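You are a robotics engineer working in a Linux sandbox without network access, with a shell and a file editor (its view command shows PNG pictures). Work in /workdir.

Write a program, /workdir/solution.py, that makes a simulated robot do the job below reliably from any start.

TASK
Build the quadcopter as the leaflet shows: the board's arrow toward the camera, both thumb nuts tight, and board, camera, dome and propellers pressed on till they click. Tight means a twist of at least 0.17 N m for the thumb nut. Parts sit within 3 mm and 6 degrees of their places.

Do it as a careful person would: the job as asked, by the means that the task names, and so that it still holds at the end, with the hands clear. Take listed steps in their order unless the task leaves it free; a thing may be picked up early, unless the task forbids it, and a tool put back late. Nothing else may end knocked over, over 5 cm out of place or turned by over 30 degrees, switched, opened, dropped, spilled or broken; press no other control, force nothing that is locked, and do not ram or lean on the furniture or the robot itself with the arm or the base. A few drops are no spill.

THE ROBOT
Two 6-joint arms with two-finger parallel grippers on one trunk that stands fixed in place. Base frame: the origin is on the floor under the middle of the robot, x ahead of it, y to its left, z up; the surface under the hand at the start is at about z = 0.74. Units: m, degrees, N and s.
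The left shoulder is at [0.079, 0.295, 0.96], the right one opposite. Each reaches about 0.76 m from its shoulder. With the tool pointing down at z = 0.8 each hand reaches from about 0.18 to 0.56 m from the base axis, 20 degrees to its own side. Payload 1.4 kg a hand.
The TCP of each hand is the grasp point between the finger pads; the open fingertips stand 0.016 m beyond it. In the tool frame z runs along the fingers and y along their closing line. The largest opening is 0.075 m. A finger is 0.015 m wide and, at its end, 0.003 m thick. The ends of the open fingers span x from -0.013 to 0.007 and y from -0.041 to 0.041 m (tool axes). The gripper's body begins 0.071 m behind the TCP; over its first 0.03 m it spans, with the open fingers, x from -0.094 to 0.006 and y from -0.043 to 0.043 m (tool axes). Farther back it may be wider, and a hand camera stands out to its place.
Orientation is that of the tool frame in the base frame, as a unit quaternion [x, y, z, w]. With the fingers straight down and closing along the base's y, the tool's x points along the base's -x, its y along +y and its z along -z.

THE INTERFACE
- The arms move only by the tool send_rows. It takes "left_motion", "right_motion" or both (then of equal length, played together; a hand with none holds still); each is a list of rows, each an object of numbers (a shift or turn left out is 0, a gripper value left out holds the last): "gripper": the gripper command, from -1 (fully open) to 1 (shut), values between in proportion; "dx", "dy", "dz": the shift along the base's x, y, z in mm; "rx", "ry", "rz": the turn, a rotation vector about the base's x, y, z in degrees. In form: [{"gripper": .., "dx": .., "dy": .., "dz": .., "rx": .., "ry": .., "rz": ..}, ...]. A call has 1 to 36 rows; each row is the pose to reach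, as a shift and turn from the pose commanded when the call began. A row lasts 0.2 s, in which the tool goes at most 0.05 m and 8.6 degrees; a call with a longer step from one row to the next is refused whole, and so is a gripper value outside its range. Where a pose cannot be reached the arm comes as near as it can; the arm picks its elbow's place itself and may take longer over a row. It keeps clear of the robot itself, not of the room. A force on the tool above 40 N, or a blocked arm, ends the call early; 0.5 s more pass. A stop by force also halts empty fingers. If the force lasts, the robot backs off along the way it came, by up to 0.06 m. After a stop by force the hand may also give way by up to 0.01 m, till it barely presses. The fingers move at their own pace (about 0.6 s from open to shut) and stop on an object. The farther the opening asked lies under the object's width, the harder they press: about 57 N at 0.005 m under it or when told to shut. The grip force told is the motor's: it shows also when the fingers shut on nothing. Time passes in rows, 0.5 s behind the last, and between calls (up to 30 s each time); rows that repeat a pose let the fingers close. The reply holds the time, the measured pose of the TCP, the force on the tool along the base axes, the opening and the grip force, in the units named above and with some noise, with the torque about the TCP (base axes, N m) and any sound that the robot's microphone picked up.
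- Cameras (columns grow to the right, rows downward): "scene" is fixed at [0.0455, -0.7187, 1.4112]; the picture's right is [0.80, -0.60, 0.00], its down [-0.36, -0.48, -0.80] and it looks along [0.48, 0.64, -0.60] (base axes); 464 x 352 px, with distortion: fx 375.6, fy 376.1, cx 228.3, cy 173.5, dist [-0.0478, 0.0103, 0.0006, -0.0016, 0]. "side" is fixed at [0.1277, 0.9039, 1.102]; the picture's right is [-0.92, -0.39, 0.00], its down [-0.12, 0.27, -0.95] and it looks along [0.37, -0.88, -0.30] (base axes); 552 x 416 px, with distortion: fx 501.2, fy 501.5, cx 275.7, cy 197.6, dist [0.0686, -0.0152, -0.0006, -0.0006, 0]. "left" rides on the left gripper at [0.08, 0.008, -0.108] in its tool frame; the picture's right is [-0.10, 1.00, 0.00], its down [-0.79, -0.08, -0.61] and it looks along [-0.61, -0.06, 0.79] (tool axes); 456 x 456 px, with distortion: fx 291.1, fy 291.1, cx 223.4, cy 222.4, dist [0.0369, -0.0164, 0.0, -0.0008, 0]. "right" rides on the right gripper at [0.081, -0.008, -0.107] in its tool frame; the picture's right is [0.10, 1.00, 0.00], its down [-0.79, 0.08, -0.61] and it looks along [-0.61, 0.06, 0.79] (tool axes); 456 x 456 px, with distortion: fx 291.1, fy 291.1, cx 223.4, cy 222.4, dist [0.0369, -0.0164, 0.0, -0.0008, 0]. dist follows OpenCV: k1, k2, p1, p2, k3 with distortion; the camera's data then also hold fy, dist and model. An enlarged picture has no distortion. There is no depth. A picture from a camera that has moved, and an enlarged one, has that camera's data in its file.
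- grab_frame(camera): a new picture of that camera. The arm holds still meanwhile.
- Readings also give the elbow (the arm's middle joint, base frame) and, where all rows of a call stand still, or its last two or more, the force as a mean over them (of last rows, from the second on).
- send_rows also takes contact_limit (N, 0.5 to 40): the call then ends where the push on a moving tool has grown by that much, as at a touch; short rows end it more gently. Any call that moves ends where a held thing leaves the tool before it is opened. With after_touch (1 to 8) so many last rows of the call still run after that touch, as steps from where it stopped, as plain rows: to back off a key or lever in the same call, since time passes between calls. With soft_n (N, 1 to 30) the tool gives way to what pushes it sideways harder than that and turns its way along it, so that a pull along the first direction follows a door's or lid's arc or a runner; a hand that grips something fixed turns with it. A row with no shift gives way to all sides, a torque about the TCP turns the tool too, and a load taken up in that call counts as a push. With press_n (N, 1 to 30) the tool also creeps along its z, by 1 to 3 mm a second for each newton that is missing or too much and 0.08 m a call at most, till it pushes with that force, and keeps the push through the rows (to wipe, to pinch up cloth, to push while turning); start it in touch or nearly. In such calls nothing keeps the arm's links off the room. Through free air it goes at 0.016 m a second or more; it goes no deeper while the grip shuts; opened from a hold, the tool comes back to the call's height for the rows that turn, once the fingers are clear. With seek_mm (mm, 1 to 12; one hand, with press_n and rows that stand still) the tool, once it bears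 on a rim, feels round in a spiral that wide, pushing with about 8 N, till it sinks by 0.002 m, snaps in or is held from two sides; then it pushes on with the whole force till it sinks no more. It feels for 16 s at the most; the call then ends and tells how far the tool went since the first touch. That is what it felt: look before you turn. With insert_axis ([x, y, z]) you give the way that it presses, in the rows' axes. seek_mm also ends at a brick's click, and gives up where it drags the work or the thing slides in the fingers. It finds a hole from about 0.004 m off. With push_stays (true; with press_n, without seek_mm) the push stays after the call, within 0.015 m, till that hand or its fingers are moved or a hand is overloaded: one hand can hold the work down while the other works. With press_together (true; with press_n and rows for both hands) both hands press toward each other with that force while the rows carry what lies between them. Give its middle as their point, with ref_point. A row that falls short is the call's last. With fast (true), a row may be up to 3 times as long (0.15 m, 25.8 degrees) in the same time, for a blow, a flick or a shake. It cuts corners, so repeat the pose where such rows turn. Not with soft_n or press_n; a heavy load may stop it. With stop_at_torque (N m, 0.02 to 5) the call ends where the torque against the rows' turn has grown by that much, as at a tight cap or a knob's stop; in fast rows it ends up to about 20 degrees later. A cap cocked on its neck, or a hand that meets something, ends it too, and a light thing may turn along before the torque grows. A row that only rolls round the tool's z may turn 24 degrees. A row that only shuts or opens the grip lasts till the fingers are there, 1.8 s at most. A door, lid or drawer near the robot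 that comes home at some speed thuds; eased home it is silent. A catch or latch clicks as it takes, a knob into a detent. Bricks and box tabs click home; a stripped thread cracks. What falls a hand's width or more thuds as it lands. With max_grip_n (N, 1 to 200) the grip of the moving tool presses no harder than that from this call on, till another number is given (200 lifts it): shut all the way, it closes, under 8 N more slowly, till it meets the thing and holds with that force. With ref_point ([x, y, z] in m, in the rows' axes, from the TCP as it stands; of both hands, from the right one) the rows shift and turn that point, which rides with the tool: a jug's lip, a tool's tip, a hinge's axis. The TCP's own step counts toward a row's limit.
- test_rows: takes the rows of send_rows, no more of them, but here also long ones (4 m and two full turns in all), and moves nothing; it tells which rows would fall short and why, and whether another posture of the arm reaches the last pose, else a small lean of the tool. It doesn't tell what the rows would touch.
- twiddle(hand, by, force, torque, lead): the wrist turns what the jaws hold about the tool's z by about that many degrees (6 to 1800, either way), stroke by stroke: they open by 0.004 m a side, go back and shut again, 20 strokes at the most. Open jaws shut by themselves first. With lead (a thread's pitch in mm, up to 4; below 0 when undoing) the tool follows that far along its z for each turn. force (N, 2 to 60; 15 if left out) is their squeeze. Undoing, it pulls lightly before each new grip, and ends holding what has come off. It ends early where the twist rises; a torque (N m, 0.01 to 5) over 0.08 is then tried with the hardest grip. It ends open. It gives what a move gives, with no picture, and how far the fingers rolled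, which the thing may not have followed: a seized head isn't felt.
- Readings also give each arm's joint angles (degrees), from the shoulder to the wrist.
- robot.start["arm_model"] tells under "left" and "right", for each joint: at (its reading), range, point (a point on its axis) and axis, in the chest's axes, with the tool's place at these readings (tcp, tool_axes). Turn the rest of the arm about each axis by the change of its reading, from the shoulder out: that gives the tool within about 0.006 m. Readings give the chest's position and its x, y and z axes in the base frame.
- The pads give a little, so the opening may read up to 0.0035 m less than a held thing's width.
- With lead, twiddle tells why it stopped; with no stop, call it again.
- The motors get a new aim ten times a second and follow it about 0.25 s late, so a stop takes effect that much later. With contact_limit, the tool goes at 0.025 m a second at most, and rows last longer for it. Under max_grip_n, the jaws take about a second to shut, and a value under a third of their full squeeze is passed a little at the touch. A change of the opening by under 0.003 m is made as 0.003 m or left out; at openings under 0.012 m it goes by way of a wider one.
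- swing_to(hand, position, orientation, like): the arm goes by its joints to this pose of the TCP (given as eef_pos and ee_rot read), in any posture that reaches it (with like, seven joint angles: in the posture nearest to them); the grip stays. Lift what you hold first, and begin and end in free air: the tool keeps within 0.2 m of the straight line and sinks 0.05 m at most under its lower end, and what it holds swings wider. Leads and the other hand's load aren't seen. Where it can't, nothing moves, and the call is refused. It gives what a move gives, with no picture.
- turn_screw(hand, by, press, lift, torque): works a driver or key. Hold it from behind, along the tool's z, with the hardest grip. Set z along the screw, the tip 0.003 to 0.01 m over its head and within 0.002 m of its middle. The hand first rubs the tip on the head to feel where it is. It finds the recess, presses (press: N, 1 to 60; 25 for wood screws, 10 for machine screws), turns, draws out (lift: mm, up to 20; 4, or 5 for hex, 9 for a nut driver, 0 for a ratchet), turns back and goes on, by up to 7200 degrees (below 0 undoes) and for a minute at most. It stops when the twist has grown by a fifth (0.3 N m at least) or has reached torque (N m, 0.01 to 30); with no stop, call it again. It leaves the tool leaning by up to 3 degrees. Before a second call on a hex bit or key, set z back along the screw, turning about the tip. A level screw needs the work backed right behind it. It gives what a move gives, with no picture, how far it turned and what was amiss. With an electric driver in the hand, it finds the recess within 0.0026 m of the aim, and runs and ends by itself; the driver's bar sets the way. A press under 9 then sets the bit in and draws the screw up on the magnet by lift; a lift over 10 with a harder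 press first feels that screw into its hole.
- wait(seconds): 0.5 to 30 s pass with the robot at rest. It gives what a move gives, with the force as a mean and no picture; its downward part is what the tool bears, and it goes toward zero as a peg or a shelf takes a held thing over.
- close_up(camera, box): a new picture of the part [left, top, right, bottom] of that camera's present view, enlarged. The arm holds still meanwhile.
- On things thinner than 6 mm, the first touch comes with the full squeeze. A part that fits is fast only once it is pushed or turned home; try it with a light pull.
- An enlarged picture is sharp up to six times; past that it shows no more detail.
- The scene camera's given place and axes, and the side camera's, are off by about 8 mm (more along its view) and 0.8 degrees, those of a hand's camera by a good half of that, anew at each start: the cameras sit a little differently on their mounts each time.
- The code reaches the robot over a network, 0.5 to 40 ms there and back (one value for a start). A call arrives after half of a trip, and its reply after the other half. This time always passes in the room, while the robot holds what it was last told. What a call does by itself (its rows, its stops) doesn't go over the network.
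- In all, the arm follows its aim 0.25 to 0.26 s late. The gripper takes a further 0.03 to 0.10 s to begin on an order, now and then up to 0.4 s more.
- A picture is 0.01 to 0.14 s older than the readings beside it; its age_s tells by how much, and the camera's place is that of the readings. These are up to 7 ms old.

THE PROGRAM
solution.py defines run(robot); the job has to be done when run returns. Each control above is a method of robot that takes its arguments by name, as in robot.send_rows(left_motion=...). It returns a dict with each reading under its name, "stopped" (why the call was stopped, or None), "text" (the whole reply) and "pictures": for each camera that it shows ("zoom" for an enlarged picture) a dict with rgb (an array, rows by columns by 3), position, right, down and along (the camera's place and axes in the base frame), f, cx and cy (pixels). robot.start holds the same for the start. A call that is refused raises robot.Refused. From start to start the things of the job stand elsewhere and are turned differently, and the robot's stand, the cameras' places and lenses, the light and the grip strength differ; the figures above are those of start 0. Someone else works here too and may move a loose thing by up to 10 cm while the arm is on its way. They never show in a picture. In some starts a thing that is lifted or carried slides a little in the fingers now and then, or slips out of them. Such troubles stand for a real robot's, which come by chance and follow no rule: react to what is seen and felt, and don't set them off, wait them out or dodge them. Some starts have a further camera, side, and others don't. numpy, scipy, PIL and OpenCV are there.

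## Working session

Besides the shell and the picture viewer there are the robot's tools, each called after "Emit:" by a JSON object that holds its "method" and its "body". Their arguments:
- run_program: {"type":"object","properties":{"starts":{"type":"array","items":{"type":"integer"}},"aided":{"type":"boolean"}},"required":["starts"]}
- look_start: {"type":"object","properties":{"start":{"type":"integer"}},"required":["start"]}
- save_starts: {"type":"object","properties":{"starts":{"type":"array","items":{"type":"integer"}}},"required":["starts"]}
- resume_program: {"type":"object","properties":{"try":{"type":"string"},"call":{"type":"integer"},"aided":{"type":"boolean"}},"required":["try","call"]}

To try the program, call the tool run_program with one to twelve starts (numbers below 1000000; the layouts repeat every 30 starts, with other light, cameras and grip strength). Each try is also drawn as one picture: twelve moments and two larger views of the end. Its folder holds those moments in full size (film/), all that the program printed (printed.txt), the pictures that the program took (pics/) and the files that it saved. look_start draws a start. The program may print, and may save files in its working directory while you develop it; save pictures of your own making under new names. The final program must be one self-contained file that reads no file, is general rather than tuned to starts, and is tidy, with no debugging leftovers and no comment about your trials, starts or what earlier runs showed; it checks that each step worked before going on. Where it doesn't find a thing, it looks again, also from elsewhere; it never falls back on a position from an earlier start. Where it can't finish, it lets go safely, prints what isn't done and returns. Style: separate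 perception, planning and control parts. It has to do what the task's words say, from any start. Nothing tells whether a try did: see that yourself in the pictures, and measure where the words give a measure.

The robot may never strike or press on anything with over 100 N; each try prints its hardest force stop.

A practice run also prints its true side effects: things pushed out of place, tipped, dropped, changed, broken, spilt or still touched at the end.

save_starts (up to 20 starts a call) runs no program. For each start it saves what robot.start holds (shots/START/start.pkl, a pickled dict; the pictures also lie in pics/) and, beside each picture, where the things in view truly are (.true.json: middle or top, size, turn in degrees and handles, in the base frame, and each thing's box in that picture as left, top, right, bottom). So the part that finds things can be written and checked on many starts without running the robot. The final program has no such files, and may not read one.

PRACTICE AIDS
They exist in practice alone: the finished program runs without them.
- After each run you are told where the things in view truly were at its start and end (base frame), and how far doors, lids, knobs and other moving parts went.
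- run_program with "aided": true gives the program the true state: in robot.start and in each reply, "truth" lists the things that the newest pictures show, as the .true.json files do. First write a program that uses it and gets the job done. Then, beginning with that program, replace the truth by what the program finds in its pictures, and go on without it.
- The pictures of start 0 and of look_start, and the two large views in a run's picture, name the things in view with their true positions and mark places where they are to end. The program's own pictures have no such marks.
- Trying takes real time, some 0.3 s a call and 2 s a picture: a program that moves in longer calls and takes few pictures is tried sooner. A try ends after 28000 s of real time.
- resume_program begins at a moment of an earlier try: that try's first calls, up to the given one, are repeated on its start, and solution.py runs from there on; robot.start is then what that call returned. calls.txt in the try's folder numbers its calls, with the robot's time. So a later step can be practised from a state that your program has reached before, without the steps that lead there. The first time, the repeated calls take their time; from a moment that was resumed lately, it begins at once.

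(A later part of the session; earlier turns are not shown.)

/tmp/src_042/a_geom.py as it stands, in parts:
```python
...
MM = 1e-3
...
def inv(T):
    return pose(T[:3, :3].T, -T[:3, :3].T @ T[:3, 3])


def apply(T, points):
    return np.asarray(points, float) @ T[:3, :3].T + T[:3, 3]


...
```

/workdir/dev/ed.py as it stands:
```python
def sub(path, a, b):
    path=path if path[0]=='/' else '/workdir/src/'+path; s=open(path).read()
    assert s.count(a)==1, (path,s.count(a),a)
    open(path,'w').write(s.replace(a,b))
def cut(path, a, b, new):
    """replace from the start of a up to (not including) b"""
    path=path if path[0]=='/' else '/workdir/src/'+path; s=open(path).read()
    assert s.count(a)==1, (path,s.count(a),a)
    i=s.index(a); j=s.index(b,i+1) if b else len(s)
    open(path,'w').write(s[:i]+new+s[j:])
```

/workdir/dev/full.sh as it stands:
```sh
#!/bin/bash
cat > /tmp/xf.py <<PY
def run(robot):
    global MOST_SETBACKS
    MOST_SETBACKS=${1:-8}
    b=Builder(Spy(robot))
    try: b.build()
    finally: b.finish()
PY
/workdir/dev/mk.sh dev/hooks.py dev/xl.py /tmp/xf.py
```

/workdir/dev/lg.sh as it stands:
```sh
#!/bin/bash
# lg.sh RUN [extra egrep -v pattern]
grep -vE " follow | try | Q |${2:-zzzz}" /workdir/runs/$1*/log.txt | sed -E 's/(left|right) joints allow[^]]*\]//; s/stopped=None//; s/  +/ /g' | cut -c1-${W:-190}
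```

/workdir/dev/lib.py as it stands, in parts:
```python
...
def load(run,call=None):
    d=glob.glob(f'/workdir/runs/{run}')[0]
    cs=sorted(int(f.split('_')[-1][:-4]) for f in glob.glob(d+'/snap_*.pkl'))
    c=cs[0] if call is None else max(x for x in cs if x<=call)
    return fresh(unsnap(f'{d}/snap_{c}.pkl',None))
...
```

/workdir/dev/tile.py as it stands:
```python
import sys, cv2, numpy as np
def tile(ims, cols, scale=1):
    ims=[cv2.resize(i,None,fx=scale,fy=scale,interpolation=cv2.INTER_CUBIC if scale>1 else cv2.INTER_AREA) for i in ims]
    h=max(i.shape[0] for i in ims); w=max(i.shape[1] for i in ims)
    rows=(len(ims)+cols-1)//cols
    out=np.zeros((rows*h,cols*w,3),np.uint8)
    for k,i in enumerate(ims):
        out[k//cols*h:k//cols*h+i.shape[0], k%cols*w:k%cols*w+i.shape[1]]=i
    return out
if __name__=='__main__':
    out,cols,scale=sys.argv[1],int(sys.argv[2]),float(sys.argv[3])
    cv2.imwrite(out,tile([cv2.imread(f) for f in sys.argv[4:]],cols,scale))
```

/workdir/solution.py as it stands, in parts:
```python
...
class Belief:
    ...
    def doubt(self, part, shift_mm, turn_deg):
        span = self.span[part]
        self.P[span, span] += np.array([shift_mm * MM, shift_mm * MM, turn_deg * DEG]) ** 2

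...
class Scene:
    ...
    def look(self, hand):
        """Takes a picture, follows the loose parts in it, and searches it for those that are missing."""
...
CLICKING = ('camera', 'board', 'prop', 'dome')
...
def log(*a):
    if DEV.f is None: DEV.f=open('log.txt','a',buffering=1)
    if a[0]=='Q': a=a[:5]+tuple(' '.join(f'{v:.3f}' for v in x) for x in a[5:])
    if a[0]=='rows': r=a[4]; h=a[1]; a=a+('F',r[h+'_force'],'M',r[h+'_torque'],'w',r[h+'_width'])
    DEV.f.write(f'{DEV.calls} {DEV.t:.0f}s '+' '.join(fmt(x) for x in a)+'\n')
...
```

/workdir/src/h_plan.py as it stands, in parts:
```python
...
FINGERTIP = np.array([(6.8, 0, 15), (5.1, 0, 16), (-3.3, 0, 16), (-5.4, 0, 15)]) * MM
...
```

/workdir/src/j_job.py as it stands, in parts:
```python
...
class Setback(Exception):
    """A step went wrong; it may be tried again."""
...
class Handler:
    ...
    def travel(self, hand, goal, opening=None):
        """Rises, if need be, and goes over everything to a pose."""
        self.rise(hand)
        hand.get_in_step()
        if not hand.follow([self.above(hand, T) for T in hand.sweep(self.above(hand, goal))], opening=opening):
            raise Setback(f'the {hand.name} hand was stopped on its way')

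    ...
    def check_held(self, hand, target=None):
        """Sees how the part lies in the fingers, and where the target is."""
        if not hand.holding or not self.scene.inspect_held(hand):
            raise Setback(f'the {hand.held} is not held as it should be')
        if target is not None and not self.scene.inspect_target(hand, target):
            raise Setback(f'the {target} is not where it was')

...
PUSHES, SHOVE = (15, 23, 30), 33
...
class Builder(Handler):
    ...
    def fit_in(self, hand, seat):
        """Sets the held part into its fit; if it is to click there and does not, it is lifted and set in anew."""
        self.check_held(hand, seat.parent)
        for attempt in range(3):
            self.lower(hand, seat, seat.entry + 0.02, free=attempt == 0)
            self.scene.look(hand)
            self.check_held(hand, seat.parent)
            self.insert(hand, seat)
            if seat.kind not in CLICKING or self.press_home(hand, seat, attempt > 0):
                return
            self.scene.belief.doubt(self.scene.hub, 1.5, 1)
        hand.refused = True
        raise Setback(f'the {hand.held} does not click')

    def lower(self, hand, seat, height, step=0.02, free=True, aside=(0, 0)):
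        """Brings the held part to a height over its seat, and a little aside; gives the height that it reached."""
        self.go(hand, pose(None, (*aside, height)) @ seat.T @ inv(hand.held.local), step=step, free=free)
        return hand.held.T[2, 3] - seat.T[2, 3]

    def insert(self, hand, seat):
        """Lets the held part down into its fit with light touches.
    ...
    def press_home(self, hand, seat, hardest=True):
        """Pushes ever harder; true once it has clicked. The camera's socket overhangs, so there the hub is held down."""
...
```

```bash
cd /workdir && W=130 dev/lg.sh 043_start146 "rows|held green" | cut -c1-130 | head -60; ls runs/043_start146/o* | xargs -n1 basename | tr '\n' ' ' | cut -c1-700
```

```text
255 272s PRESS 15 False [-0.85, 0.82, 10.87] 
256 275s PRESS 23 False [-3.09, 2.74, 20.83] 
257 278s PRESS 30 False [-4.0, 3.53, 28.03] 
259 285s SHOVE False 
263 287s misfit green board 0.77 167.60 [-1.1 -0.43 -0.29 1.46 0.65 -2.32]
263 287s SETBACK the green board is not home in its seat
264 288s MOVE green board left 2.86 tilt 8.00 [35.26 1.68] [35.3 1.57] -90.01 seat
272 295s take error [-0.61 0.66 -1.99 0.19 -0.25 -0.19]
273 296s gripped green board 35.30 36.00
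284 302s HOVER green board [-0.95 -1. 8.75 0.17 0.3 0.14] [0. 0.]
285 303s TAP -1.15 [-0.64 -0.27 3.05 0.17 0.37 0.2 ]
286 303s SEEN green board [-0.82 -0.91 3.18 -0.13 0.37 -0.08]
289 305s HOVER green board [ 0.2 0.84 7.73 0.08 -0.03 -0.02] [ 0.53 -0.49]
290 307s TAP -1.20 [ 0.37 0.11 1.19 -0.01 0.2 -0.06]
291 307s SEEN green board [-0.17 0.16 1.31 -0.14 -0.05 -0.03]
292 310s PRESS 15 False [-2.99, 2.93, 13.48] [ 0.12 0.38 -0.32 -0.08 0.05 -0.03]
293 313s PRESS 23 False [-5.33, 5.4, 22.54] [-0.1 0.86 -1.4 -0.43 -0.17 -0.06]
294 316s PRESS 30 False [-7.36, 7.13, 29.18] [ 0.58 0.09 -2.22 -0.66 -0.15 -0.19]
300 321s HOVER green board [ 0.27 0.97 0.86 0.34 -0.06 0.21] [0. 0.]
301 321s SEEN green board [ 0.32 0.95 0.93 0.35 -0.06 0.22]
302 324s PRESS 15 False [-3.11, 3.2, 13.79] [ 0.39 1.01 -0.46 0.39 0.01 0.24]
303 327s PRESS 23 False [-5.05, 5.35, 22.2] [ 0.58 0.89 -1.46 0.05 0.03 0.11]
304 330s PRESS 30 False [-6.38, 6.95, 28.93] [ 0.96 0.68 -2.27 -0.28 0.05 -0.02]
306 336s SHOVE False [-1.8 -2.21 1.54 -1.41 0.65 -0.02]
311 338s HOVER green board [ 1.79 3.89 3.16 0.55 -0.62 -0.08] [0. 0.]
312 338s SEEN green board [ 1.75 3.98 3.24 0.54 -0.69 -0.01]
315 340s HOVER green board [ 0.96 0.43 3.24 0.59 -0.25 0.24] [-2.34 1.03]
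316 342s TAP -1.20 [ 1.06 0.98 2.61 0.71 -0.23 -0.15]
317 342s SEEN green board [ 1.02 0.77 2.91 0.67 -0.29 -0.18]
320 344s HOVER green board [ 1.04 -0.21 3.01 0.42 -0.5 -0.25] [-2.63 1.41]
321 345s TAP -1.20 [ 0.62 0.42 2.16 0.31 -0.64 -0.05]
322 345s SEEN green board [ 1.23 -0.53 2.6 0.21 -0.74 -0.24]
323 348s PRESS 15 False [-2.3, 3.46, 14.64] [ 1.25 0.15 1.66 0.3 -0.88 -0.08]
324 351s PRESS 23 False [-5.03, 5.43, 22.11] [ 1.3 1.64 -1.04 0.53 -0.77 -0.06]
325 354s PRESS 30 False [-7.27, 7.49, 29.15] [ 1.11 1.57 -2.25 0.3 -0.53 -0.05]
327 360s SHOVE False [-1.07 -0.98 1.44 -0.7 0.09 -0.27]
327 360s SETBACK the green board does not click
328 361s MOVE green board left 1.77 tilt 11.70 [34.94 1.89] [41. 24.] -90.00 aside
335 367s DOWN -0.97
338 369s SNAP 338
o0249_look.jpg o0250_inspect.jpg o0252_look.jpg o0253_inspect.jpg o0262_look.jpg o0263_seat.jpg o0268_look.jpg o0269_inspect.jpg o0271_inspect.jpg o0275_held.jpg o0277_look.jpg o0278_held.jpg o0279_held.jpg o0281_look.jpg o0282_held.jpg o0284_held.jpg o0286_held.jpg o0289_held.jpg o0291_held.jpg o0297_look.jpg o0298_held.jpg o0300_held.jpg o0301_held.jpg o0308_look.jpg o0309_held.jpg o0311_held.jpg o0312_held.jpg o0315_held.jpg o0317_held.jpg o0320_held.jpg o0322_held.jpg o0331_look.jpg o0332_held.jpg o0334_held.jpg o0338_look.jpg 
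```

```bash
cd /workdir && grep -vE " Q | try " runs/043_start146/log.txt | awk '$1>=291 && $1<=312' | sed -E 's/(left|right) joints allow[^]]*\]//; s/stopped=None//; s/stops so far[^N]*N//; s/  +/ /g' | grep -vE "follow .* (arm|guard|plate|prop|nut|dome|battery)" | cut -c1-250; d=runs/043_start146; python3 dev/tile.py v/a.png 4 0.8 $d/o0291_held.jpg $d/o0298_held.jpg $d/o0300_held.jpg $d/o0311_held.jpg
```

```text
291 307s held green board 0.85 141.80 [-0.1 -0.19 0.12 0.09 0.11 0.07] free 0.85 [-0.22 -0.58 0.52 -0.08 0.34 0.16]
291 307s follow left grey hub 0.60 7.68 0.79 630.20 0.53 [ 0.03 -0.39 0.17 -0.17 -0.02 -0.04]
291 307s SEEN green board [-0.17 0.16 1.31 -0.14 -0.05 -0.03]
292 310s rows left 12 {'press_n': 15, 'insert_axis': [0, 0, -1], 'push_stays': True} F [-3.6, 3.8, 15.6] M [0.32, -0.02, 0.06] w 0.04
292 310s PRESS 15 False [-2.99, 2.93, 13.48] [ 0.12 0.38 -0.32 -0.08 0.05 -0.03]
293 313s rows left 12 {'press_n': 23, 'insert_axis': [0, 0, -1], 'push_stays': True} F [-4.9, 4.0, 24.2] M [0.46, 0.02, 0.18] w 0.04
293 313s PRESS 23 False [-5.33, 5.4, 22.54] [-0.1 0.86 -1.4 -0.43 -0.17 -0.06]
294 316s rows left 12 {'press_n': 30, 'insert_axis': [0, 0, -1], 'push_stays': True} F [-7.5, 7.7, 30.9] M [0.55, -0.03, 0.07] w 0.04
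294 316s PRESS 30 False [-7.36, 7.13, 29.18] [ 0.58 0.09 -2.22 -0.66 -0.15 -0.19]
295 319s rows left 12 {'press_n': 1, 'insert_axis': [0, 0, -1], 'push_stays': True} F [1.4, 0.2, 7.0] M [0.15, 0.12, -0.01] w 0.04
296 320s rows left 2 {} F [0.7, -1.4, -1.1] M [-0.04, 0.0, -0.02] w 0.04
297 320s follow left grey hub 0.86 8.23 0.76 567.80 0.61 [ 0.72 -0.22 0.31 -0.13 0.03 -0.1 ]
298 320s held green board 0.82 151.80 [-0.07 -0.11 0.05 0.25 0.06 0.04] free 0.81 [-0.1 -0.23 0.18 0.21 0.13 0.07]
298 320s follow left grey hub 0.56 4.80 0.81 679.80 0.43 [-0.1 -0.03 0.2 -0.16 0.05 -0.03]
299 321s rows left 1 {} F [-1.6, 1.1, 5.0] M [0.08, -0.07, 0.01] w 0.04
300 321s held green board 0.82 147.60 [-0.1 -0.15 0.07 0.16 0.11 -0.13] free 0.83 [-0.19 -0.45 0.37 -0. 0.23 -0.09]
300 321s follow left grey hub 0.58 5.77 0.77 657.00 1.68 [-0.13 0.14 -0.54 -0.23 0.01 -0.06]
300 321s HOVER green board [ 0.27 0.97 0.86 0.34 -0.06 0.21] [0. 0.]
301 321s held green board 0.78 152.80 [-0.09 -0.13 0.05 0.16 0.1 -0.14] free 0.77 [-0.16 -0.31 0.24 0.07 0.13 -0.04]
301 321s follow left grey hub 0.58 7.02 0.77 662.20 0.65 [-0.03 0.08 -0.23 -0.23 0.01 -0.04]
301 321s SEEN green board [ 0.32 0.95 0.93 0.35 -0.06 0.22]
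302 324s rows left 12 {'press_n': 15, 'insert_axis': [0, 0, -1], 'push_stays': True} F [-4.3, 3.7, 15.6] M [0.33, 0.0, 0.07] w 0.04
302 324s PRESS 15 False [-3.11, 3.2, 13.79] [ 0.39 1.01 -0.46 0.39 0.01 0.24]
303 327s rows left 12 {'press_n': 23, 'insert_axis': [0, 0, -1], 'push_stays': True} F [-6.1, 4.9, 23.6] M [0.42, 0.06, 0.11] w 0.04
303 327s PRESS 23 False [-5.05, 5.35, 22.2] [ 0.58 0.89 -1.46 0.05 0.03 0.11]
304 330s rows left 12 {'press_n': 30, 'insert_axis': [0, 0, -1], 'push_stays': True} F [-6.3, 6.7, 30.4] M [0.54, 0.03, 0.07] w 0.04
304 330s PRESS 30 False [-6.38, 6.95, 28.93] [ 0.96 0.68 -2.27 -0.28 0.05 -0.02]
305 333s rows left 12 {'press_n': 1, 'insert_axis': [0, 0, -1], 'push_stays': True} F [2.7, -0.5, 7.2] M [0.13, 0.14, -0.04] w 0.04
306 336s rows left 3 {'contact_limit': 33} stopped=stopped in row 3 (left hand): the force on the tool changed by as much as was asked; the commanded pose now lies on the row's line, as far along as the tool got stopped in row 3 (left hand)=the force
306 336s SHOVE False [-1.8 -2.21 1.54 -1.41 0.65 -0.02]
307 337s rows left 2 {} F [5.3, -4.0, -2.5] M [0.02, 0.06, 0.05] w 0.04
308 337s follow left grey hub 0.87 8.14 0.79 595.00 6.88 [-2.64 -3.15 0.34 -0.13 0. 0.14]
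309 337s held green board 0.82 153.20 [-0.06 -0.18 0.11 0.1 -0.22 -0.48] free 0.82 [-0.14 -0.38 0.32 0.02 -0.05 -0.43]
309 337s follow left grey hub 0.54 4.77 0.83 723.20 0.62 [-0.21 -0.15 0.18 -0.19 0.02 0. ]
310 338s rows left 1 {} F [-0.6, 0.9, 4.1] M [-0.03, 0.06, -0.09] w 0.04
311 338s held green board 0.80 156.40 [-0.06 -0.14 0.1 -0.22 -0.19 -0.65] free 0.80 [-0.13 -0.41 0.37 -0.38 -0.16 -0.53]
311 338s follow left grey hub 0.53 6.09 0.79 680.60 2.50 [ 0.2 -0.62 -0.4 -0.21 0.04 -0.07]
311 338s HOVER green board [ 1.79 3.89 3.16 0.55 -0.62 -0.08] [0. 0.]
312 338s held green board 0.80 157.60 [-0.06 -0.18 0.13 -0.25 -0.25 -0.62] free 0.80 [-0.12 -0.39 0.35 -0.36 -0.2 -0.5 ]
312 338s follow left grey hub 0.54 7.11 0.78 680.20 0.43 [ 0.07 -0.17 -0.12 -0.2 0.04 -0.05]
312 338s SEEN green board [ 1.75 3.98 3.24 0.54 -0.69 -0.01]
```

View /workdir/v/a.png

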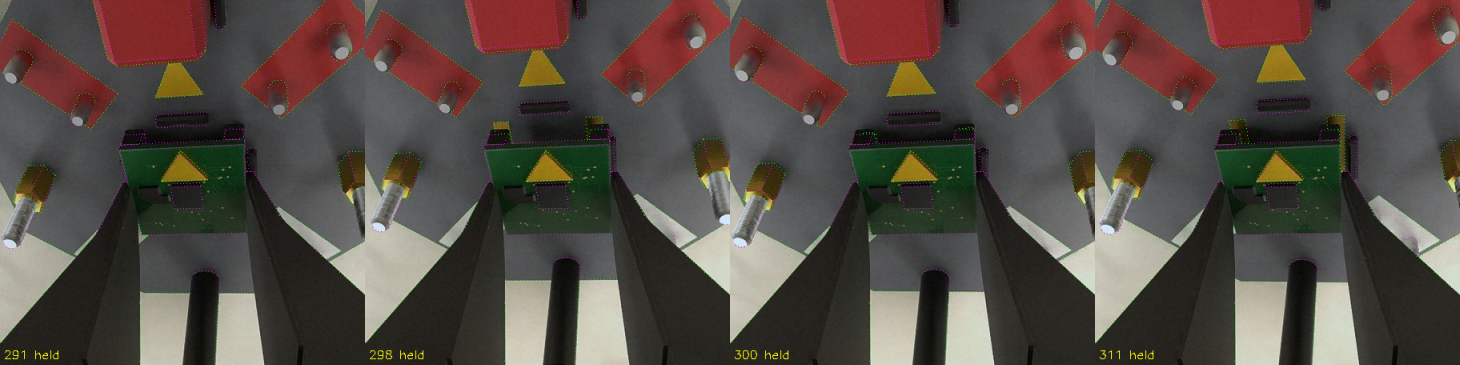

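```bash
cd /workdir && export OMP_NUM_THREADS=1 OPENBLAS_NUM_THREADS=1; grep -E "^(269|271|275|278) " runs/043_start146/log.txt | grep -E "board" | cut -c1-170; python3 - <<'EOF'
exec(open('/workdir/dev/lib.py').read())
b=load('043_start146',338); h=b.hands[0]
print(apply(inv(h.taken),FINGERTIP+(0,.018,0))/MM,apply(inv(h.taken),FINGERTIP-(0,.018,0))/MM)
EOF
```

```text
269 292s follow left green board 1.00 8.61 0.69 206.80 10.45 [-0.58  0.79 -0.22 -0.24  1.21  0.72]
271 293s follow left green board 1.00 9.11 0.64 207.60 15.64 [-0.62  0.31  0.14 -0.17  1.85  0.14]
275 297s held green board 0.77 173.80 [-0.35 -0.67  0.39 -0.97  4.51  0.74] free 0.82 [-0.81 -1.91  1.76 -1.67  6.25  1.56]
278 298s held green board 0.72 177.00 [ 0.49 -0.43  0.1  -0.86  2.59 -1.17] free 0.83 [-0.74 -1.85  1.71 -1.59  6.2   1.62]
[[-17.93  -3.11   4.3 ]
 [-17.8   -1.27   3.61]
 [-17.72   7.01   5.03]
 [-17.81   8.91   6.37]] [[17.85 -4.15  8.16]
 [17.97 -2.3   7.47]
 [18.06  5.97  8.9 ]
 [17.97  7.88 10.23]]
```

```bash
cd /workdir && python3 - <<'EOF'
import sys; sys.path.insert(0,'/workdir/dev')
from ed import *
cut('j_job.py',"        self.check_held(hand, seat.parent)\n        for attempt in range(3):","        hand.refused = True\n        raise Setback(f'the {hand.held} does not click')","""        for again in (False, True):
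            if again:
                self.travel(hand, seat.T @ inv(hand.held.local))
                self.scene.belief.doubt(self.scene.hub, 1.5, 1)
            self.check_held(hand, seat.parent)
            self.lower(hand, seat, seat.entry + 0.02)
            self.scene.look(hand)
            self.check_held(hand, seat.parent)
            self.insert(hand, seat)
            if seat.kind not in CLICKING or self.press_home(hand, seat, again):
                return
""")
EOF
cat > dev/sum.sh <<'EOF'
#!/bin/bash
# sum.sh RUN : setbacks, rakes etc. of each try
for d in /workdir/runs/$1_*; do echo "$(basename $d): $(grep -E "SETBACK|RAKED|SHOVE|LOST|left the tool" $d/log.txt | awk '{ if ($3=="SETBACK") {s=$1":"; for(i=5;i<=NF;i++) s=s" "$i; printf "[%s] ",s} else if ($3=="rows") printf "%s:LEFT ",$1; else printf "%s:%s-%s ",$1,$3,$5 }' | cut -c1-${W:-600})"; done
EOF
chmod +x dev/sum.sh; dev/full.sh 10; rm -rf /tmp/src_044; cp -r src /tmp/src_044; python3 -c "import ast;ast.parse(open('/workdir/solution.py').read())"
```

```text
(no output)
```

Emit:
{"method": "run_program", "body": {"starts": [136,137,141,150,151,152,154,155,157,160,173,176]}}

```text
start 136: the program ran to its end; ended at 1222 s after 1141 calls; force stops 0; side effects: none; picture: runs/044_start136/film.png
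truly, at the start (base frame, m): quadcopter hub middle [0.502, 0.109, 0.773], turned -78.0 degrees; motor arm middle [0.333, -0.18, 0.765], turned -67.0 degrees; rotor guard middle [0.608, -0.11, 0.754], turned -91.0 degrees; motor arm middle [0.338, 0.349, 0.765], turned -65.0 degrees; rotor guard middle [0.587, 0.311, 0.754], turned 90.0 degrees; motor arm middle [0.468, 0.385, 0.765], turned 115.0 degrees; rotor guard middle [0.615, 0.443, 0.754], turned 82.0 degrees; motor arm middle [0.421, -0.173, 0.765], turned -77.0 degrees; rotor guard middle [0.688, -0.249, 0.754], turned 96.0 degrees; top plate middle [0.482, -0.046, 0.748], turned 0.0 degrees; flight battery middle [0.335, 0.221, 0.755], turned -114.0 degrees; kit propeller middle [0.428, -0.292, 0.748], turned -22.0 degrees; kit propeller middle [0.563, 0.232, 0.748], turned -8.0 degrees; kit propeller middle [0.423, 0.485, 0.748], turned 4.0 degrees; kit propeller middle [0.528, -0.211, 0.748], turned -7.0 degrees; control board middle [0.664, 0.103, 0.745], turned -168.0 degrees
truly, at the end (base frame, m): quadcopter hub middle [0.37, 0.041, 0.773], turned -94.0 degrees; motor arm middle [0.314, 0.104, 0.766], turned 132.0 degrees; rotor guard middle [0.274, -0.046, 0.778], turned -137.0 degrees; motor arm middle [0.307, -0.016, 0.766], turned -137.0 degrees; rotor guard middle [0.465, 0.129, 0.778], turned 43.0 degrees; motor arm middle [0.433, 0.098, 0.766], turned 44.0 degrees; rotor guard middle [0.284, 0.137, 0.778], turned 131.0 degrees; motor arm middle [0.427, -0.022, 0.766], turned -46.0 degrees; rotor guard middle [0.458, -0.054, 0.778], turned -46.0 degrees; top plate middle [0.37, 0.041, 0.772], turned 86.0 degrees; flight battery middle [0.371, 0.041, 0.783], turned -94.0 degrees; kit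 propeller middle [0.283, -0.038, 0.791], turned -138.0 degrees; kit propeller middle [0.292, 0.128, 0.791], turned -47.0 degrees; kit propeller middle [0.456, 0.12, 0.791], turned 42.0 degrees; kit propeller middle [0.45, -0.045, 0.791], turned 135.0 degrees; control board middle [0.37, 0.041, 0.756], turned -94.0 degrees
Setback: the green board is not where it was.

start 137: the program ran to its end; ended at 348 s after 397 calls; force stops 0; side effects: none; picture: runs/044_start137/film.png
truly, at the start (base frame, m): quadcopter hub middle [0.5, -0.015, 0.773], turned -90.0 degrees; motor arm middle [0.329, -0.239, 0.765], turned -151.0 degrees; rotor guard middle [0.62, -0.234, 0.754], turned -77.0 degrees; motor arm middle [0.397, 0.229, 0.765], turned 78.0 degrees; rotor guard middle [0.594, 0.22, 0.754], turned 87.0 degrees; motor arm middle [0.469, 0.22, 0.765], turned 91.0 degrees; rotor guard middle [0.609, 0.346, 0.754], turned 75.0 degrees; motor arm middle [0.466, -0.274, 0.765], turned 97.0 degrees; rotor guard middle [0.641, -0.38, 0.754], turned 128.0 degrees; top plate middle [0.49, -0.15, 0.748], turned 0.0 degrees; flight battery middle [0.536, 0.112, 0.755], turned 120.0 degrees; kit propeller middle [0.297, -0.019, 0.748], turned -103.0 degrees; kit propeller middle [0.46, 0.359, 0.748], turned 27.0 degrees; kit propeller middle [0.323, 0.29, 0.748], turned 88.0 degrees; kit propeller middle [0.372, -0.344, 0.748], turned 19.0 degrees; control board middle [0.309, 0.172, 0.745], turned -79.0 degrees
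truly, at the end (base frame, m): quadcopter hub middle [0.366, -0.044, 0.773], turned -90.0 degrees; motor arm middle [0.307, -0.104, 0.766], turned -135.0 degrees; rotor guard middle [0.62, -0.234, 0.754], turned -77.0 degrees; motor arm middle [0.306, 0.016, 0.766], turned 135.0 degrees; rotor guard middle [0.594, 0.22, 0.754], turned 87.0 degrees; motor arm middle [0.427, 0.017, 0.766], turned 45.0 degrees; rotor guard middle [0.609, 0.346, 0.754], turned 75.0 degrees; motor arm middle [0.425, -0.26, 0.765], turned 0.0 degrees; rotor guard middle [0.641, -0.38, 0.754], turned 128.0 degrees; top plate middle [0.556, -0.039, 0.748], turned -90.0 degrees; flight battery middle [0.536, 0.112, 0.755], turned 120.0 degrees; kit propeller middle [0.473, -0.38, 0.748], turned 179.0 degrees; kit propeller middle [0.46, 0.359, 0.748], turned 27.0 degrees; kit propeller middle [0.323, 0.29, 0.748], turned 88.0 degrees; kit propeller middle [0.372, -0.344, 0.748], turned 19.0 degrees; control board middle [0.366, -0.044, 0.756], turned -90.0 degrees
Setback: the left hand was stopped.
Setback: the grey hub is not where it was.
Setback: the grey hub is not where it was.
Setback: the grey hub is not where it was.
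Setback: the grey hub is not where it was.
Setback: the grey hub is not where it was.
Setback: the grey hub is not where it was.
Setback: the grey hub is not where it was.
Setback: the grey hub is not where it was.
Setback: the grey hub is not where it was.
Not done: the white arm.
Not done: the black plate.
Not done: the purple nut.
Not done: the purple nut.
Not done: the yellow guard.
Not done: the yellow guard.
Not done: the yellow guard.
Not done: the yellow guard.
Not done: the blue prop.
Not done: the orange prop.
Not done: the blue prop.
Not done: the orange prop.
Not done: the teal battery.
Not done: the white dome.

start 141: the program ran to its end; ended at 1257 s after 1172 calls; force stops 0; side effects: none; picture: runs/044_start141/film.png
truly, at the start (base frame, m): quadcopter hub middle [0.453, 0.031, 0.773], turned -90.0 degrees; motor arm middle [0.327, -0.192, 0.765], turned -84.0 degrees; rotor guard middle [0.543, -0.24, 0.754], turned -89.0 degrees; motor arm middle [0.3, 0.176, 0.765], turned 4.0 degrees; rotor guard middle [0.541, 0.209, 0.754], turned 87.0 degrees; motor arm middle [0.401, 0.212, 0.765], turned 96.0 degrees; rotor guard middle [0.531, 0.349, 0.754], turned -96.0 degrees; motor arm middle [0.437, -0.281, 0.765], turned -91.0 degrees; rotor guard middle [0.61, -0.38, 0.754], turned 148.0 degrees; top plate middle [0.456, -0.112, 0.748], turned 13.0 degrees; flight battery middle [0.234, 0.091, 0.755], turned -152.0 degrees; kit propeller middle [0.312, -0.357, 0.748], turned 70.0 degrees; kit propeller middle [0.404, 0.307, 0.748], turned -7.0 degrees; kit propeller middle [0.271, 0.338, 0.748], turned 179.0 degrees; kit propeller middle [0.459, -0.394, 0.748], turned 4.0 degrees; control board middle [0.578,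 0.048, 0.745], turned 175.0 degrees
truly, at the end (base frame, m): quadcopter hub middle [0.375, 0.017, 0.773], turned -91.0 degrees; motor arm middle [0.315, -0.044, 0.766], turned -133.0 degrees; rotor guard middle [0.284, -0.076, 0.778], turned -134.0 degrees; motor arm middle [0.315, 0.078, 0.766], turned 134.0 degrees; rotor guard middle [0.466, 0.109, 0.778], turned 45.0 degrees; motor arm middle [0.435, 0.077, 0.766], turned 47.0 degrees; rotor guard middle [0.284, 0.111, 0.778], turned 134.0 degrees; motor arm middle [0.435, -0.043, 0.766], turned -44.0 degrees; rotor guard middle [0.467, -0.074, 0.778], turned -44.0 degrees; top plate middle [0.375, 0.016, 0.772], turned 89.0 degrees; flight battery middle [0.374, 0.016, 0.783], turned -91.0 degrees; kit propeller middle [0.292, -0.068, 0.791], turned 45.0 degrees; kit propeller middle [0.293, 0.102, 0.791], turned -44.0 degrees; kit propeller middle [0.457, 0.101, 0.791], turned -136.0 degrees; kit propeller middle [0.458, -0.066, 0.791], turned 136.0 degrees; control board middle [0.375, 0.017, 0.756], turned -91.0 degrees
Setback: the left hand was stopped.
Setback: the left hand was stopped.
Setback: the orange prop is not where it was.

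start 150: the program ran to its end; ended at 1245 s after 1174 calls; force stops 0; side effects: none; picture: runs/044_start150/film.png
truly, at the start (base frame, m): quadcopter hub middle [0.515, 0.034, 0.773], turned 179.0 degrees; motor arm middle [0.477, -0.193, 0.765], turned -165.0 degrees; rotor guard middle [0.454, -0.354, 0.754], turned 132.0 degrees; motor arm middle [0.459, 0.146, 0.765], turned -178.0 degrees; rotor guard middle [0.621, 0.267, 0.754], turned 89.0 degrees; motor arm middle [0.481, 0.264, 0.765], turned 92.0 degrees; rotor guard middle [0.596, 0.393, 0.754], turned -78.0 degrees; motor arm middle [0.634, -0.167, 0.765], turned -113.0 degrees; rotor guard middle [0.678, -0.345, 0.754], turned -70.0 degrees; top plate middle [0.49, -0.1, 0.748], turned 0.0 degrees; flight battery middle [0.294, 0.305, 0.755], turned 24.0 degrees; kit propeller middle [0.295, -0.302, 0.748], turned -96.0 degrees; kit propeller middle [0.364, 0.382, 0.748], turned 175.0 degrees; kit propeller middle [0.442, 0.426, 0.748], turned 1.0 degrees; kit propeller middle [0.374, 0.022, 0.748], turned 3.0 degrees; control board middle [0.372, 0.31, 0.745], turned 150.0 degrees
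truly, at the end (base frame, m): quadcopter hub middle [0.366, -0.001, 0.773], turned -94.0 degrees; motor arm middle [0.309, 0.062, 0.766], turned 133.0 degrees; rotor guard middle [0.454, -0.096, 0.778], turned -46.0 degrees; motor arm middle [0.303, -0.058, 0.766], turned -137.0 degrees; rotor guard middle [0.279, 0.094, 0.778], turned 134.0 degrees; motor arm middle [0.429, 0.056, 0.766], turned 44.0 degrees; rotor guard middle [0.461, 0.086, 0.778], turned 43.0 degrees; motor arm middle [0.423, -0.064, 0.766], turned -46.0 degrees; rotor guard middle [0.271, -0.089, 0.778], turned -136.0 degrees; top plate middle [0.366, -0.001, 0.772], turned 86.0 degrees; flight battery middle [0.366, -0.001, 0.783], turned 86.0 degrees; kit propeller middle [0.279, -0.08, 0.791], turned -137.0 degrees; kit propeller middle [0.287, 0.086, 0.791], turned 135.0 degrees; kit propeller middle [0.453, 0.078, 0.791], turned 43.0 degrees; kit propeller middle [0.446, -0.088, 0.791], turned -45.0 degrees; control board middle [0.366, -0.001, 0.756], turned -94.0 degrees
Setback: the yellow guard does not go in.
Setback: the left hand was stopped.

start 151: the program ran to its end; ended at 1232 s after 1126 calls; force stops 0; side effects: none; picture: runs/044_start151/film.png
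truly, at the start (base frame, m): quadcopter hub middle [0.455, -0.007, 0.773], turned -76.0 degrees; motor arm middle [0.413, -0.27, 0.765], turned -89.0 degrees; rotor guard middle [0.568, -0.235, 0.754], turned -81.0 degrees; motor arm middle [0.277, 0.347, 0.765], turned -48.0 degrees; rotor guard middle [0.522, 0.197, 0.754], turned 154.0 degrees; motor arm middle [0.399, 0.174, 0.765], turned 110.0 degrees; rotor guard middle [0.576, 0.336, 0.754], turned 97.0 degrees; motor arm middle [0.343, -0.421, 0.765], turned 6.0 degrees; rotor guard middle [0.597, -0.371, 0.754], turned -84.0 degrees; top plate middle [0.44, -0.15, 0.748], turned 0.0 degrees; flight battery middle [0.605, -0.102, 0.755], turned -87.0 degrees; kit propeller middle [0.312, -0.329, 0.748], turned -23.0 degrees; kit propeller middle [0.399, 0.308, 0.748], turned 9.0 degrees; kit propeller middle [0.416, 0.381, 0.748], turned 6.0 degrees; kit propeller middle [0.311, -0.216, 0.748], turned 124.0 degrees; control board middle [0.314, 0.063, 0.745], turned 84.0 degrees
truly, at the end (base frame, m): quadcopter hub middle [0.396, -0.009, 0.773], turned -92.0 degrees; motor arm middle [0.335, -0.068, 0.766], turned -134.0 degrees; rotor guard middle [0.304, -0.1, 0.778], turned -134.0 degrees; motor arm middle [0.337, 0.052, 0.766], turned 135.0 degrees; rotor guard middle [0.489, 0.082, 0.778], turned 45.0 degrees; motor arm middle [0.457, 0.051, 0.766], turned 46.0 degrees; rotor guard middle [0.305, 0.083, 0.778], turned 135.0 degrees; motor arm middle [0.455, -0.069, 0.766], turned -44.0 degrees; rotor guard middle [0.488, -0.101, 0.778], turned -44.0 degrees; top plate middle [0.397, -0.009, 0.772], turned -92.0 degrees; flight battery middle [0.397, -0.01, 0.783], turned -92.0 degrees;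 kit propeller middle [0.313, -0.092, 0.791], turned 45.0 degrees; kit propeller middle [0.314, 0.075, 0.791], turned -44.0 degrees; kit propeller middle [0.48, 0.074, 0.791], turned -135.0 degrees; kit propeller middle [0.479, -0.092, 0.791], turned 137.0 degrees; control board middle [0.396, -0.009, 0.756], turned -92.0 degrees
Setback: the yellow guard is not where it was.
Setback: the yellow guard is not where it was.
Setback: the yellow guard is not where it was.
Setback: the teal battery does not lie as planned.
Setback: the yellow guard does not lie as planned.

start 152: the program ran to its end; ended at 1191 s after 1105 calls; force stops 0; side effects: none; picture: runs/044_start152/film.png
truly, at the start (base frame, m): quadcopter hub middle [0.361, 0.173, 0.773], turned -72.0 degrees; motor arm middle [0.359, -0.212, 0.765], turned 0.0 degrees; rotor guard middle [0.585, -0.192, 0.754], turned -90.0 degrees; motor arm middle [0.357, 0.315, 0.765], turned 17.0 degrees; rotor guard middle [0.604, 0.21, 0.754], turned 61.0 degrees; motor arm middle [0.52, 0.06, 0.765], turned 134.0 degrees; rotor guard middle [0.596, 0.36, 0.754], turned 101.0 degrees; motor arm middle [0.323, -0.336, 0.765], turned -21.0 degrees; rotor guard middle [0.719, -0.258, 0.754], turned -157.0 degrees; top plate middle [0.499, -0.079, 0.748], turned -21.0 degrees; flight battery middle [0.642, -0.072, 0.755], turned -178.0 degrees; kit propeller middle [0.459, -0.339, 0.748], turned 20.0 degrees; kit propeller middle [0.414, 0.38, 0.748], turned 4.0 degrees; kit propeller middle [0.439, 0.432, 0.748], turned 0.0 degrees; kit propeller middle [0.551, -0.318, 0.748], turned 82.0 degrees; control board middle [0.304, 0.428, 0.745], turned -86.0 degrees
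truly, at the end (base frame, m): quadcopter hub middle [0.375, 0.027, 0.773], turned -98.0 degrees; motor arm middle [0.308, -0.025, 0.766], turned -142.0 degrees; rotor guard middle [0.454, -0.075, 0.778], turned -51.0 degrees; motor arm middle [0.323, 0.094, 0.766], turned 129.0 degrees; rotor guard middle [0.476, 0.108, 0.778], turned 40.0 degrees; motor arm middle [0.442, 0.079, 0.766], turned 39.0 degrees; rotor guard middle [0.273, -0.053, 0.778], turned -141.0 degrees; motor arm middle [0.427, -0.04, 0.766], turned -52.0 degrees; rotor guard middle [0.294, 0.129, 0.778], turned 129.0 degrees; top plate middle [0.375, 0.027, 0.772], turned -98.0 degrees; flight battery middle [0.376, 0.027, 0.783], turned 82.0 degrees; kit propeller middle [0.282, -0.045, 0.791], turned 38.0 degrees; kit propeller middle [0.302, 0.119, 0.791], turned -50.0 degrees; kit propeller middle [0.467, 0.1, 0.791], turned 38.0 degrees; kit propeller middle [0.447, -0.066, 0.791], turned -50.0 degrees; control board middle [0.375, 0.027, 0.756], turned -98.0 degrees

start 154: the program ran to its end; ended at 1188 s after 1113 calls; force stops 0; side effects: none; picture: runs/044_start154/film.png
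truly, at the start (base frame, m): quadcopter hub middle [0.484, 0.092, 0.773], turned -91.0 degrees; motor arm middle [0.356, -0.156, 0.765], turned -66.0 degrees; rotor guard middle [0.626, -0.115, 0.754], turned -83.0 degrees; motor arm middle [0.366, 0.393, 0.765], turned 95.0 degrees; rotor guard middle [0.616, 0.289, 0.754], turned 7.0 degrees; motor arm middle [0.485, 0.35, 0.765], turned 91.0 degrees; rotor guard middle [0.589, 0.429, 0.754], turned 87.0 degrees; motor arm middle [0.461, -0.166, 0.765], turned -89.0 degrees; rotor guard middle [0.683, -0.257, 0.754], turned -97.0 degrees; top plate middle [0.49, -0.05, 0.748], turned 0.0 degrees; flight battery middle [0.498, 0.224, 0.755], turned 27.0 degrees; kit propeller middle [0.333, -0.282, 0.748], turned 122.0 degrees; kit propeller middle [0.365, 0.258, 0.748], turned -89.0 degrees; kit propeller middle [0.465, 0.474, 0.748], turned -6.0 degrees; kit propeller middle [0.529, -0.234, 0.748], turned 116.0 degrees; control board middle [0.424, 0.252, 0.745], turned -78.0 degrees
truly, at the end (base frame, m): quadcopter hub middle [0.374, 0.036, 0.773], turned -92.0 degrees; motor arm middle [0.311, -0.021, 0.766], turned -139.0 degrees; rotor guard middle [0.287, 0.132, 0.778], turned 132.0 degrees; motor arm middle [0.317, 0.099, 0.766], turned 132.0 degrees; rotor guard middle [0.462, -0.059, 0.778], turned -47.0 degrees; motor arm middle [0.436, 0.094, 0.766], turned 43.0 degrees; rotor guard middle [0.468, 0.125, 0.778], turned 44.0 degrees; motor arm middle [0.431, -0.026, 0.766], turned -48.0 degrees; rotor guard middle [0.277, -0.05, 0.778], turned -139.0 degrees; top plate middle [0.374, 0.036, 0.772], turned 88.0 degrees; flight battery middle [0.374, 0.035, 0.783], turned 88.0 degrees; kit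 propeller middle [0.286, -0.042, 0.791], turned 40.0 degrees; kit propeller middle [0.295, 0.123, 0.791], turned -47.0 degrees; kit propeller middle [0.46, 0.116, 0.791], turned 42.0 degrees; kit propeller middle [0.453, -0.05, 0.791], turned 133.0 degrees; control board middle [0.374, 0.036, 0.756], turned -93.0 degrees
Setback: the purple nut is not held as it should be.
Setback: the white arm is not where it was.

start 155: the program ran to its end; ended at 1168 s after 1071 calls; force stops 0; side effects: none; picture: runs/044_start155/film.png
truly, at the start (base frame, m): quadcopter hub middle [0.45, -0.015, 0.773], turned -90.0 degrees; motor arm middle [0.314, -0.292, 0.765], turned -125.0 degrees; rotor guard middle [0.539, -0.169, 0.754], turned -147.0 degrees; motor arm middle [0.293, 0.314, 0.765], turned -8.0 degrees; rotor guard middle [0.59, 0.215, 0.754], turned 85.0 degrees; motor arm middle [0.375, 0.138, 0.765], turned -61.0 degrees; rotor guard middle [0.546, 0.347, 0.754], turned 77.0 degrees; motor arm middle [0.418, -0.284, 0.765], turned -97.0 degrees; rotor guard middle [0.576, -0.386, 0.754], turned -92.0 degrees; top plate middle [0.295, 0.001, 0.748], turned 9.0 degrees; flight battery middle [0.577, 0.084, 0.755], turned -49.0 degrees; kit propeller middle [0.534, -0.288, 0.748], turned 10.0 degrees; kit propeller middle [0.423, 0.352, 0.748], turned -73.0 degrees; kit propeller middle [0.302, 0.378, 0.748], turned -169.0 degrees; kit propeller middle [0.308, -0.163, 0.748], turned 179.0 degrees; control board middle [0.255, 0.216, 0.745], turned 9.0 degrees
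truly, at the end (base frame, m): quadcopter hub middle [0.363, -0.006, 0.773], turned -87.0 degrees; motor arm middle [0.306, -0.068, 0.766], turned -132.0 degrees; rotor guard middle [0.276, -0.102, 0.778], turned -132.0 degrees; motor arm middle [0.301, 0.052, 0.766], turned 137.0 degrees; rotor guard middle [0.449, 0.091, 0.778], turned 49.0 degrees; motor arm middle [0.42, 0.057, 0.766], turned 49.0 degrees; rotor guard middle [0.268, 0.082, 0.778], turned 137.0 degrees; motor arm middle [0.427, -0.062, 0.766], turned -41.0 degrees; rotor guard middle [0.461, -0.091, 0.778], turned -41.0 degrees; top plate middle [0.363, -0.006, 0.772], turned -88.0 degrees; flight battery middle [0.362, -0.006, 0.783], turned -88.0 degrees; kit propeller middle [0.284, -0.093, 0.791], turned 47.0 degrees; kit propeller middle [0.277, 0.074, 0.791], turned -42.0 degrees; kit propeller middle [0.441, 0.082, 0.791], turned -133.0 degrees; kit propeller middle [0.451, -0.083, 0.791], turned 140.0 degrees; control board middle [0.363, -0.006, 0.756], turned -87.0 degrees

start 157: the program ran to its end; ended at 1375 s after 1308 calls; force stops 0; side effects: none; picture: runs/044_start157/film.png
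truly, at the start (base frame, m): quadcopter hub middle [0.516, 0.001, 0.773], turned -3.0 degrees; motor arm middle [0.344, -0.304, 0.765], turned 28.0 degrees; rotor guard middle [0.584, -0.249, 0.754], turned -88.0 degrees; motor arm middle [0.4, 0.151, 0.765], turned 104.0 degrees; rotor guard middle [0.618, 0.225, 0.754], turned 93.0 degrees; motor arm middle [0.479, 0.231, 0.765], turned 94.0 degrees; rotor guard middle [0.599, 0.338, 0.754], turned 89.0 degrees; motor arm middle [0.468, -0.265, 0.765], turned -85.0 degrees; rotor guard middle [0.542, -0.411, 0.754], turned 69.0 degrees; top plate middle [0.501, -0.148, 0.748], turned 0.0 degrees; flight battery middle [0.665, 0.088, 0.755], turned -172.0 degrees; kit propeller middle [0.355, -0.39, 0.748], turned 160.0 degrees; kit propeller middle [0.365, 0.301, 0.748], turned -156.0 degrees; kit propeller middle [0.468, 0.357, 0.748], turned -3.0 degrees; kit propeller middle [0.769, -0.384, 0.748], turned -99.0 degrees; control board middle [0.372, 0.055, 0.745], turned 71.0 degrees
truly, at the end (base frame, m): quadcopter hub middle [0.423, 0.014, 0.773], turned -101.0 degrees; motor arm middle [0.354, -0.036, 0.766], turned -143.0 degrees; rotor guard middle [0.5, -0.091, 0.778], turned -52.0 degrees; motor arm middle [0.375, 0.084, 0.766], turned 124.0 degrees; rotor guard middle [0.318, -0.063, 0.778], turned -142.0 degrees; motor arm middle [0.492, 0.063, 0.766], turned 37.0 degrees; rotor guard middle [0.528, 0.09, 0.778], turned 37.0 degrees; motor arm middle [0.472, -0.055, 0.766], turned -53.0 degrees; rotor guard middle [0.35, 0.121, 0.778], turned 123.0 degrees; top plate middle [0.424, 0.013, 0.772], turned -101.0 degrees; flight battery middle [0.424, 0.014, 0.783], turned -101.0 degrees; kit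 propeller middle [0.518, 0.082, 0.791], turned -145.0 degrees; kit propeller middle [0.357, 0.111, 0.791], turned 125.0 degrees; kit propeller middle [0.328, -0.055, 0.791], turned 36.0 degrees; kit propeller middle [0.492, -0.082, 0.791], turned -53.0 degrees; control board middle [0.423, 0.014, 0.756], turned -100.0 degrees
Setback: the yellow guard is not where it was.
Setback: the yellow guard does not go in.
Setback: the blue prop is not where it was.

start 160: the program ran to its end; ended at 1156 s after 1070 calls; force stops 0; side effects: none; picture: runs/044_start160/film.png
truly, at the start (base frame, m): quadcopter hub middle [0.45, -0.015, 0.773], turned -90.0 degrees; motor arm middle [0.388, -0.265, 0.765], turned -90.0 degrees; rotor guard middle [0.513, -0.261, 0.754], turned -94.0 degrees; motor arm middle [0.286, 0.252, 0.765], turned -28.0 degrees; rotor guard middle [0.576, 0.17, 0.754], turned 110.0 degrees; motor arm middle [0.425, 0.237, 0.765], turned 90.0 degrees; rotor guard middle [0.572, 0.343, 0.754], turned -92.0 degrees; motor arm middle [0.414, -0.388, 0.765], turned 1.0 degrees; rotor guard middle [0.572, -0.381, 0.754], turned -87.0 degrees; top plate middle [0.455, -0.15, 0.748], turned 1.0 degrees; flight battery middle [0.614, 0.028, 0.755], turned -80.0 degrees; kit propeller middle [0.594, -0.118, 0.748], turned 74.0 degrees; kit propeller middle [0.27, 0.023, 0.748], turned -177.0 degrees; kit propeller middle [0.393, 0.33, 0.748], turned 10.0 degrees; kit propeller middle [0.272, -0.275, 0.748], turned -118.0 degrees; control board middle [0.284, -0.183, 0.745], turned 144.0 degrees
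truly, at the end (base frame, m): quadcopter hub middle [0.358, -0.01, 0.773], turned -95.0 degrees; motor arm middle [0.302, 0.054, 0.766], turned 132.0 degrees; rotor guard middle [0.26, -0.095, 0.778], turned -138.0 degrees; motor arm middle [0.293, -0.065, 0.766], turned -138.0 degrees; rotor guard middle [0.272, 0.087, 0.778], turned 132.0 degrees; motor arm middle [0.422, 0.045, 0.766], turned 42.0 degrees; rotor guard middle [0.456, 0.074, 0.778], turned 41.0 degrees; motor arm middle [0.413, -0.075, 0.766], turned -48.0 degrees; rotor guard middle [0.442, -0.108, 0.778], turned -49.0 degrees; top plate middle [0.357, -0.01, 0.772], turned -95.0 degrees; flight battery middle [0.356, -0.01, 0.783], turned -95.0 degrees; kit propeller middle [0.269, -0.087, 0.791], turned 41.0 degrees; kit propeller middle [0.28, 0.079, 0.791], turned 133.0 degrees; kit propeller middle [0.446, 0.067, 0.791], turned 41.0 degrees; kit propeller middle [0.435, -0.099, 0.791], turned 132.0 degrees; control board middle [0.358, -0.01, 0.756], turned -95.0 degrees

start 173: the program ran to its end; ended at 703 s after 645 calls; force stops 0; side effects: qd arm1 on the floor; picture: runs/044_start173/film.png
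truly, at the start (base frame, m): quadcopter hub middle [0.538, -0.114, 0.773], turned -92.0 degrees; motor arm middle [0.374, -0.159, 0.765], turned -59.0 degrees; rotor guard middle [0.691, -0.298, 0.754], turned -171.0 degrees; motor arm middle [0.538, 0.119, 0.765], turned -97.0 degrees; rotor guard middle [0.645, 0.093, 0.754], turned -22.0 degrees; motor arm middle [0.37, 0.265, 0.765], turned -10.0 degrees; rotor guard middle [0.672, 0.233, 0.754], turned 97.0 degrees; motor arm middle [0.56, -0.419, 0.765], turned -124.0 degrees; rotor guard middle [0.705, -0.447, 0.754], turned -157.0 degrees; top plate middle [0.547, -0.285, 0.748], turned 0.0 degrees; flight battery middle [0.675, -0.034, 0.755], turned -141.0 degrees; kit propeller middle [0.422, -0.372, 0.748], turned -48.0 degrees; kit propeller middle [0.542, 0.223, 0.748], turned -14.0 degrees; kit propeller middle [0.51, 0.286, 0.748], turned -2.0 degrees; kit propeller middle [0.412, -0.482, 0.748], turned 144.0 degrees; control board middle [0.412, 0.131, 0.745], turned -162.0 degrees
truly, at the end (base frame, m): quadcopter hub middle [0.362, -0.036, 0.773], turned -89.0 degrees; motor arm middle [0.298, 0.023, 0.766], turned 136.0 degrees; rotor guard middle [0.691, -0.298, 0.754], turned -171.0 degrees; motor arm middle [0.521, 0.031, 0.025], turned -163.0 degrees; rotor guard middle [0.645, 0.093, 0.754], turned -22.0 degrees; motor arm middle [0.422, 0.025, 0.766], turned 45.0 degrees; rotor guard middle [0.672, 0.233, 0.754], turned 97.0 degrees; motor arm middle [0.423, -0.096, 0.766], turned -44.0 degrees; rotor guard middle [0.705, -0.447, 0.754], turned -157.0 degrees; top plate middle [0.547, -0.285, 0.748], turned 0.0 degrees; flight battery middle [0.675, -0.034, 0.755], turned -141.0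 degrees; kit propeller middle [0.422, -0.372, 0.748], turned -48.0 degrees; kit propeller middle [0.542, 0.223, 0.748], turned -14.0 degrees; kit propeller middle [0.51, 0.286, 0.748], turned -2.0 degrees; kit propeller middle [0.412, -0.482, 0.748], turned 144.0 degrees; control board middle [0.362, -0.036, 0.756], turned -90.0 degrees
Setback: the red arm is not home in its seat.
Setback: the red arm is not home in its seat.
Setback: the red arm is not home in its seat.
Setback: the red arm is not to be found.
Setback: the red arm is not home in its seat.
Setback: the red arm is not home in its seat.
Setback: the red arm is not where it was.
Setback: the red arm is not to be found.
Setback: the red arm is not to be found.
Setback: the red arm is not to be found.
Not done: the red arm.
Not done: the red arm.
Not done: the black plate.
Not done: the purple nut.
Not done: the purple nut.
Not done: the yellow guard.
Not done: the yellow guard.
Not done: the yellow guard.
Not done: the yellow guard.
Not done: the blue prop.
Not done: the orange prop.
Not done: the blue prop.
Not done: the orange prop.
Not done: the teal battery.
Not done: the white dome.

start 176: the program ran to its end; ended at 1194 s after 1083 calls; force stops 0; side effects: none; picture: runs/044_start176/film.png
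truly, at the start (base frame, m): quadcopter hub middle [0.507, -0.07, 0.773], turned -92.0 degrees; motor arm middle [0.44, -0.336, 0.765], turned -125.0 degrees; rotor guard middle [0.57, -0.294, 0.754], turned -89.0 degrees; motor arm middle [0.319, 0.231, 0.765], turned 94.0 degrees; rotor guard middle [0.565, 0.137, 0.754], turned -176.0 degrees; motor arm middle [0.463, 0.2, 0.765], turned 76.0 degrees; rotor guard middle [0.58, 0.284, 0.754], turned 163.0 degrees; motor arm middle [0.314, -0.19, 0.765], turned -34.0 degrees; rotor guard middle [0.8, -0.303, 0.754], turned -176.0 degrees; top plate middle [0.49, -0.2, 0.748], turned 0.0 degrees; flight battery middle [0.446, 0.067, 0.755], turned -157.0 degrees; kit propeller middle [0.343, -0.329, 0.748], turned -102.0 degrees; kit propeller middle [0.37, 0.209, 0.748], turned -89.0 degrees; kit propeller middle [0.443, 0.303, 0.748], turned -9.0 degrees; kit propeller middle [0.336, -0.441, 0.748], turned -157.0 degrees; control board middle [0.35, 0.025, 0.745], turned 160.0 degrees
truly, at the end (base frame, m): quadcopter hub middle [0.355, 0.013, 0.773], turned -90.0 degrees; motor arm middle [0.294, -0.046, 0.766], turned -137.0 degrees; rotor guard middle [0.447, -0.078, 0.778], turned -45.0 degrees; motor arm middle [0.295, 0.072, 0.766], turned 137.0 degrees; rotor guard middle [0.262, 0.103, 0.778], turned 137.0 degrees; motor arm middle [0.415, 0.073, 0.766], turned 45.0 degrees; rotor guard middle [0.446, 0.105, 0.778], turned 46.0 degrees; motor arm middle [0.416, -0.046, 0.766], turned -45.0 degrees; rotor guard middle [0.261, -0.076, 0.778], turned -137.0 degrees; top plate middle [0.356, 0.013, 0.772], turned -90.0 degrees; flight battery middle [0.355, 0.012, 0.783], turned -90.0 degrees; kit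 propeller middle [0.27, -0.068, 0.791], turned -138.0 degrees; kit propeller middle [0.271, 0.095, 0.791], turned -42.0 degrees; kit propeller middle [0.438, 0.097, 0.791], turned 44.0 degrees; kit propeller middle [0.439, -0.069, 0.791], turned 136.0 degrees; control board middle [0.355, 0.013, 0.756], turned -90.0 degrees
```

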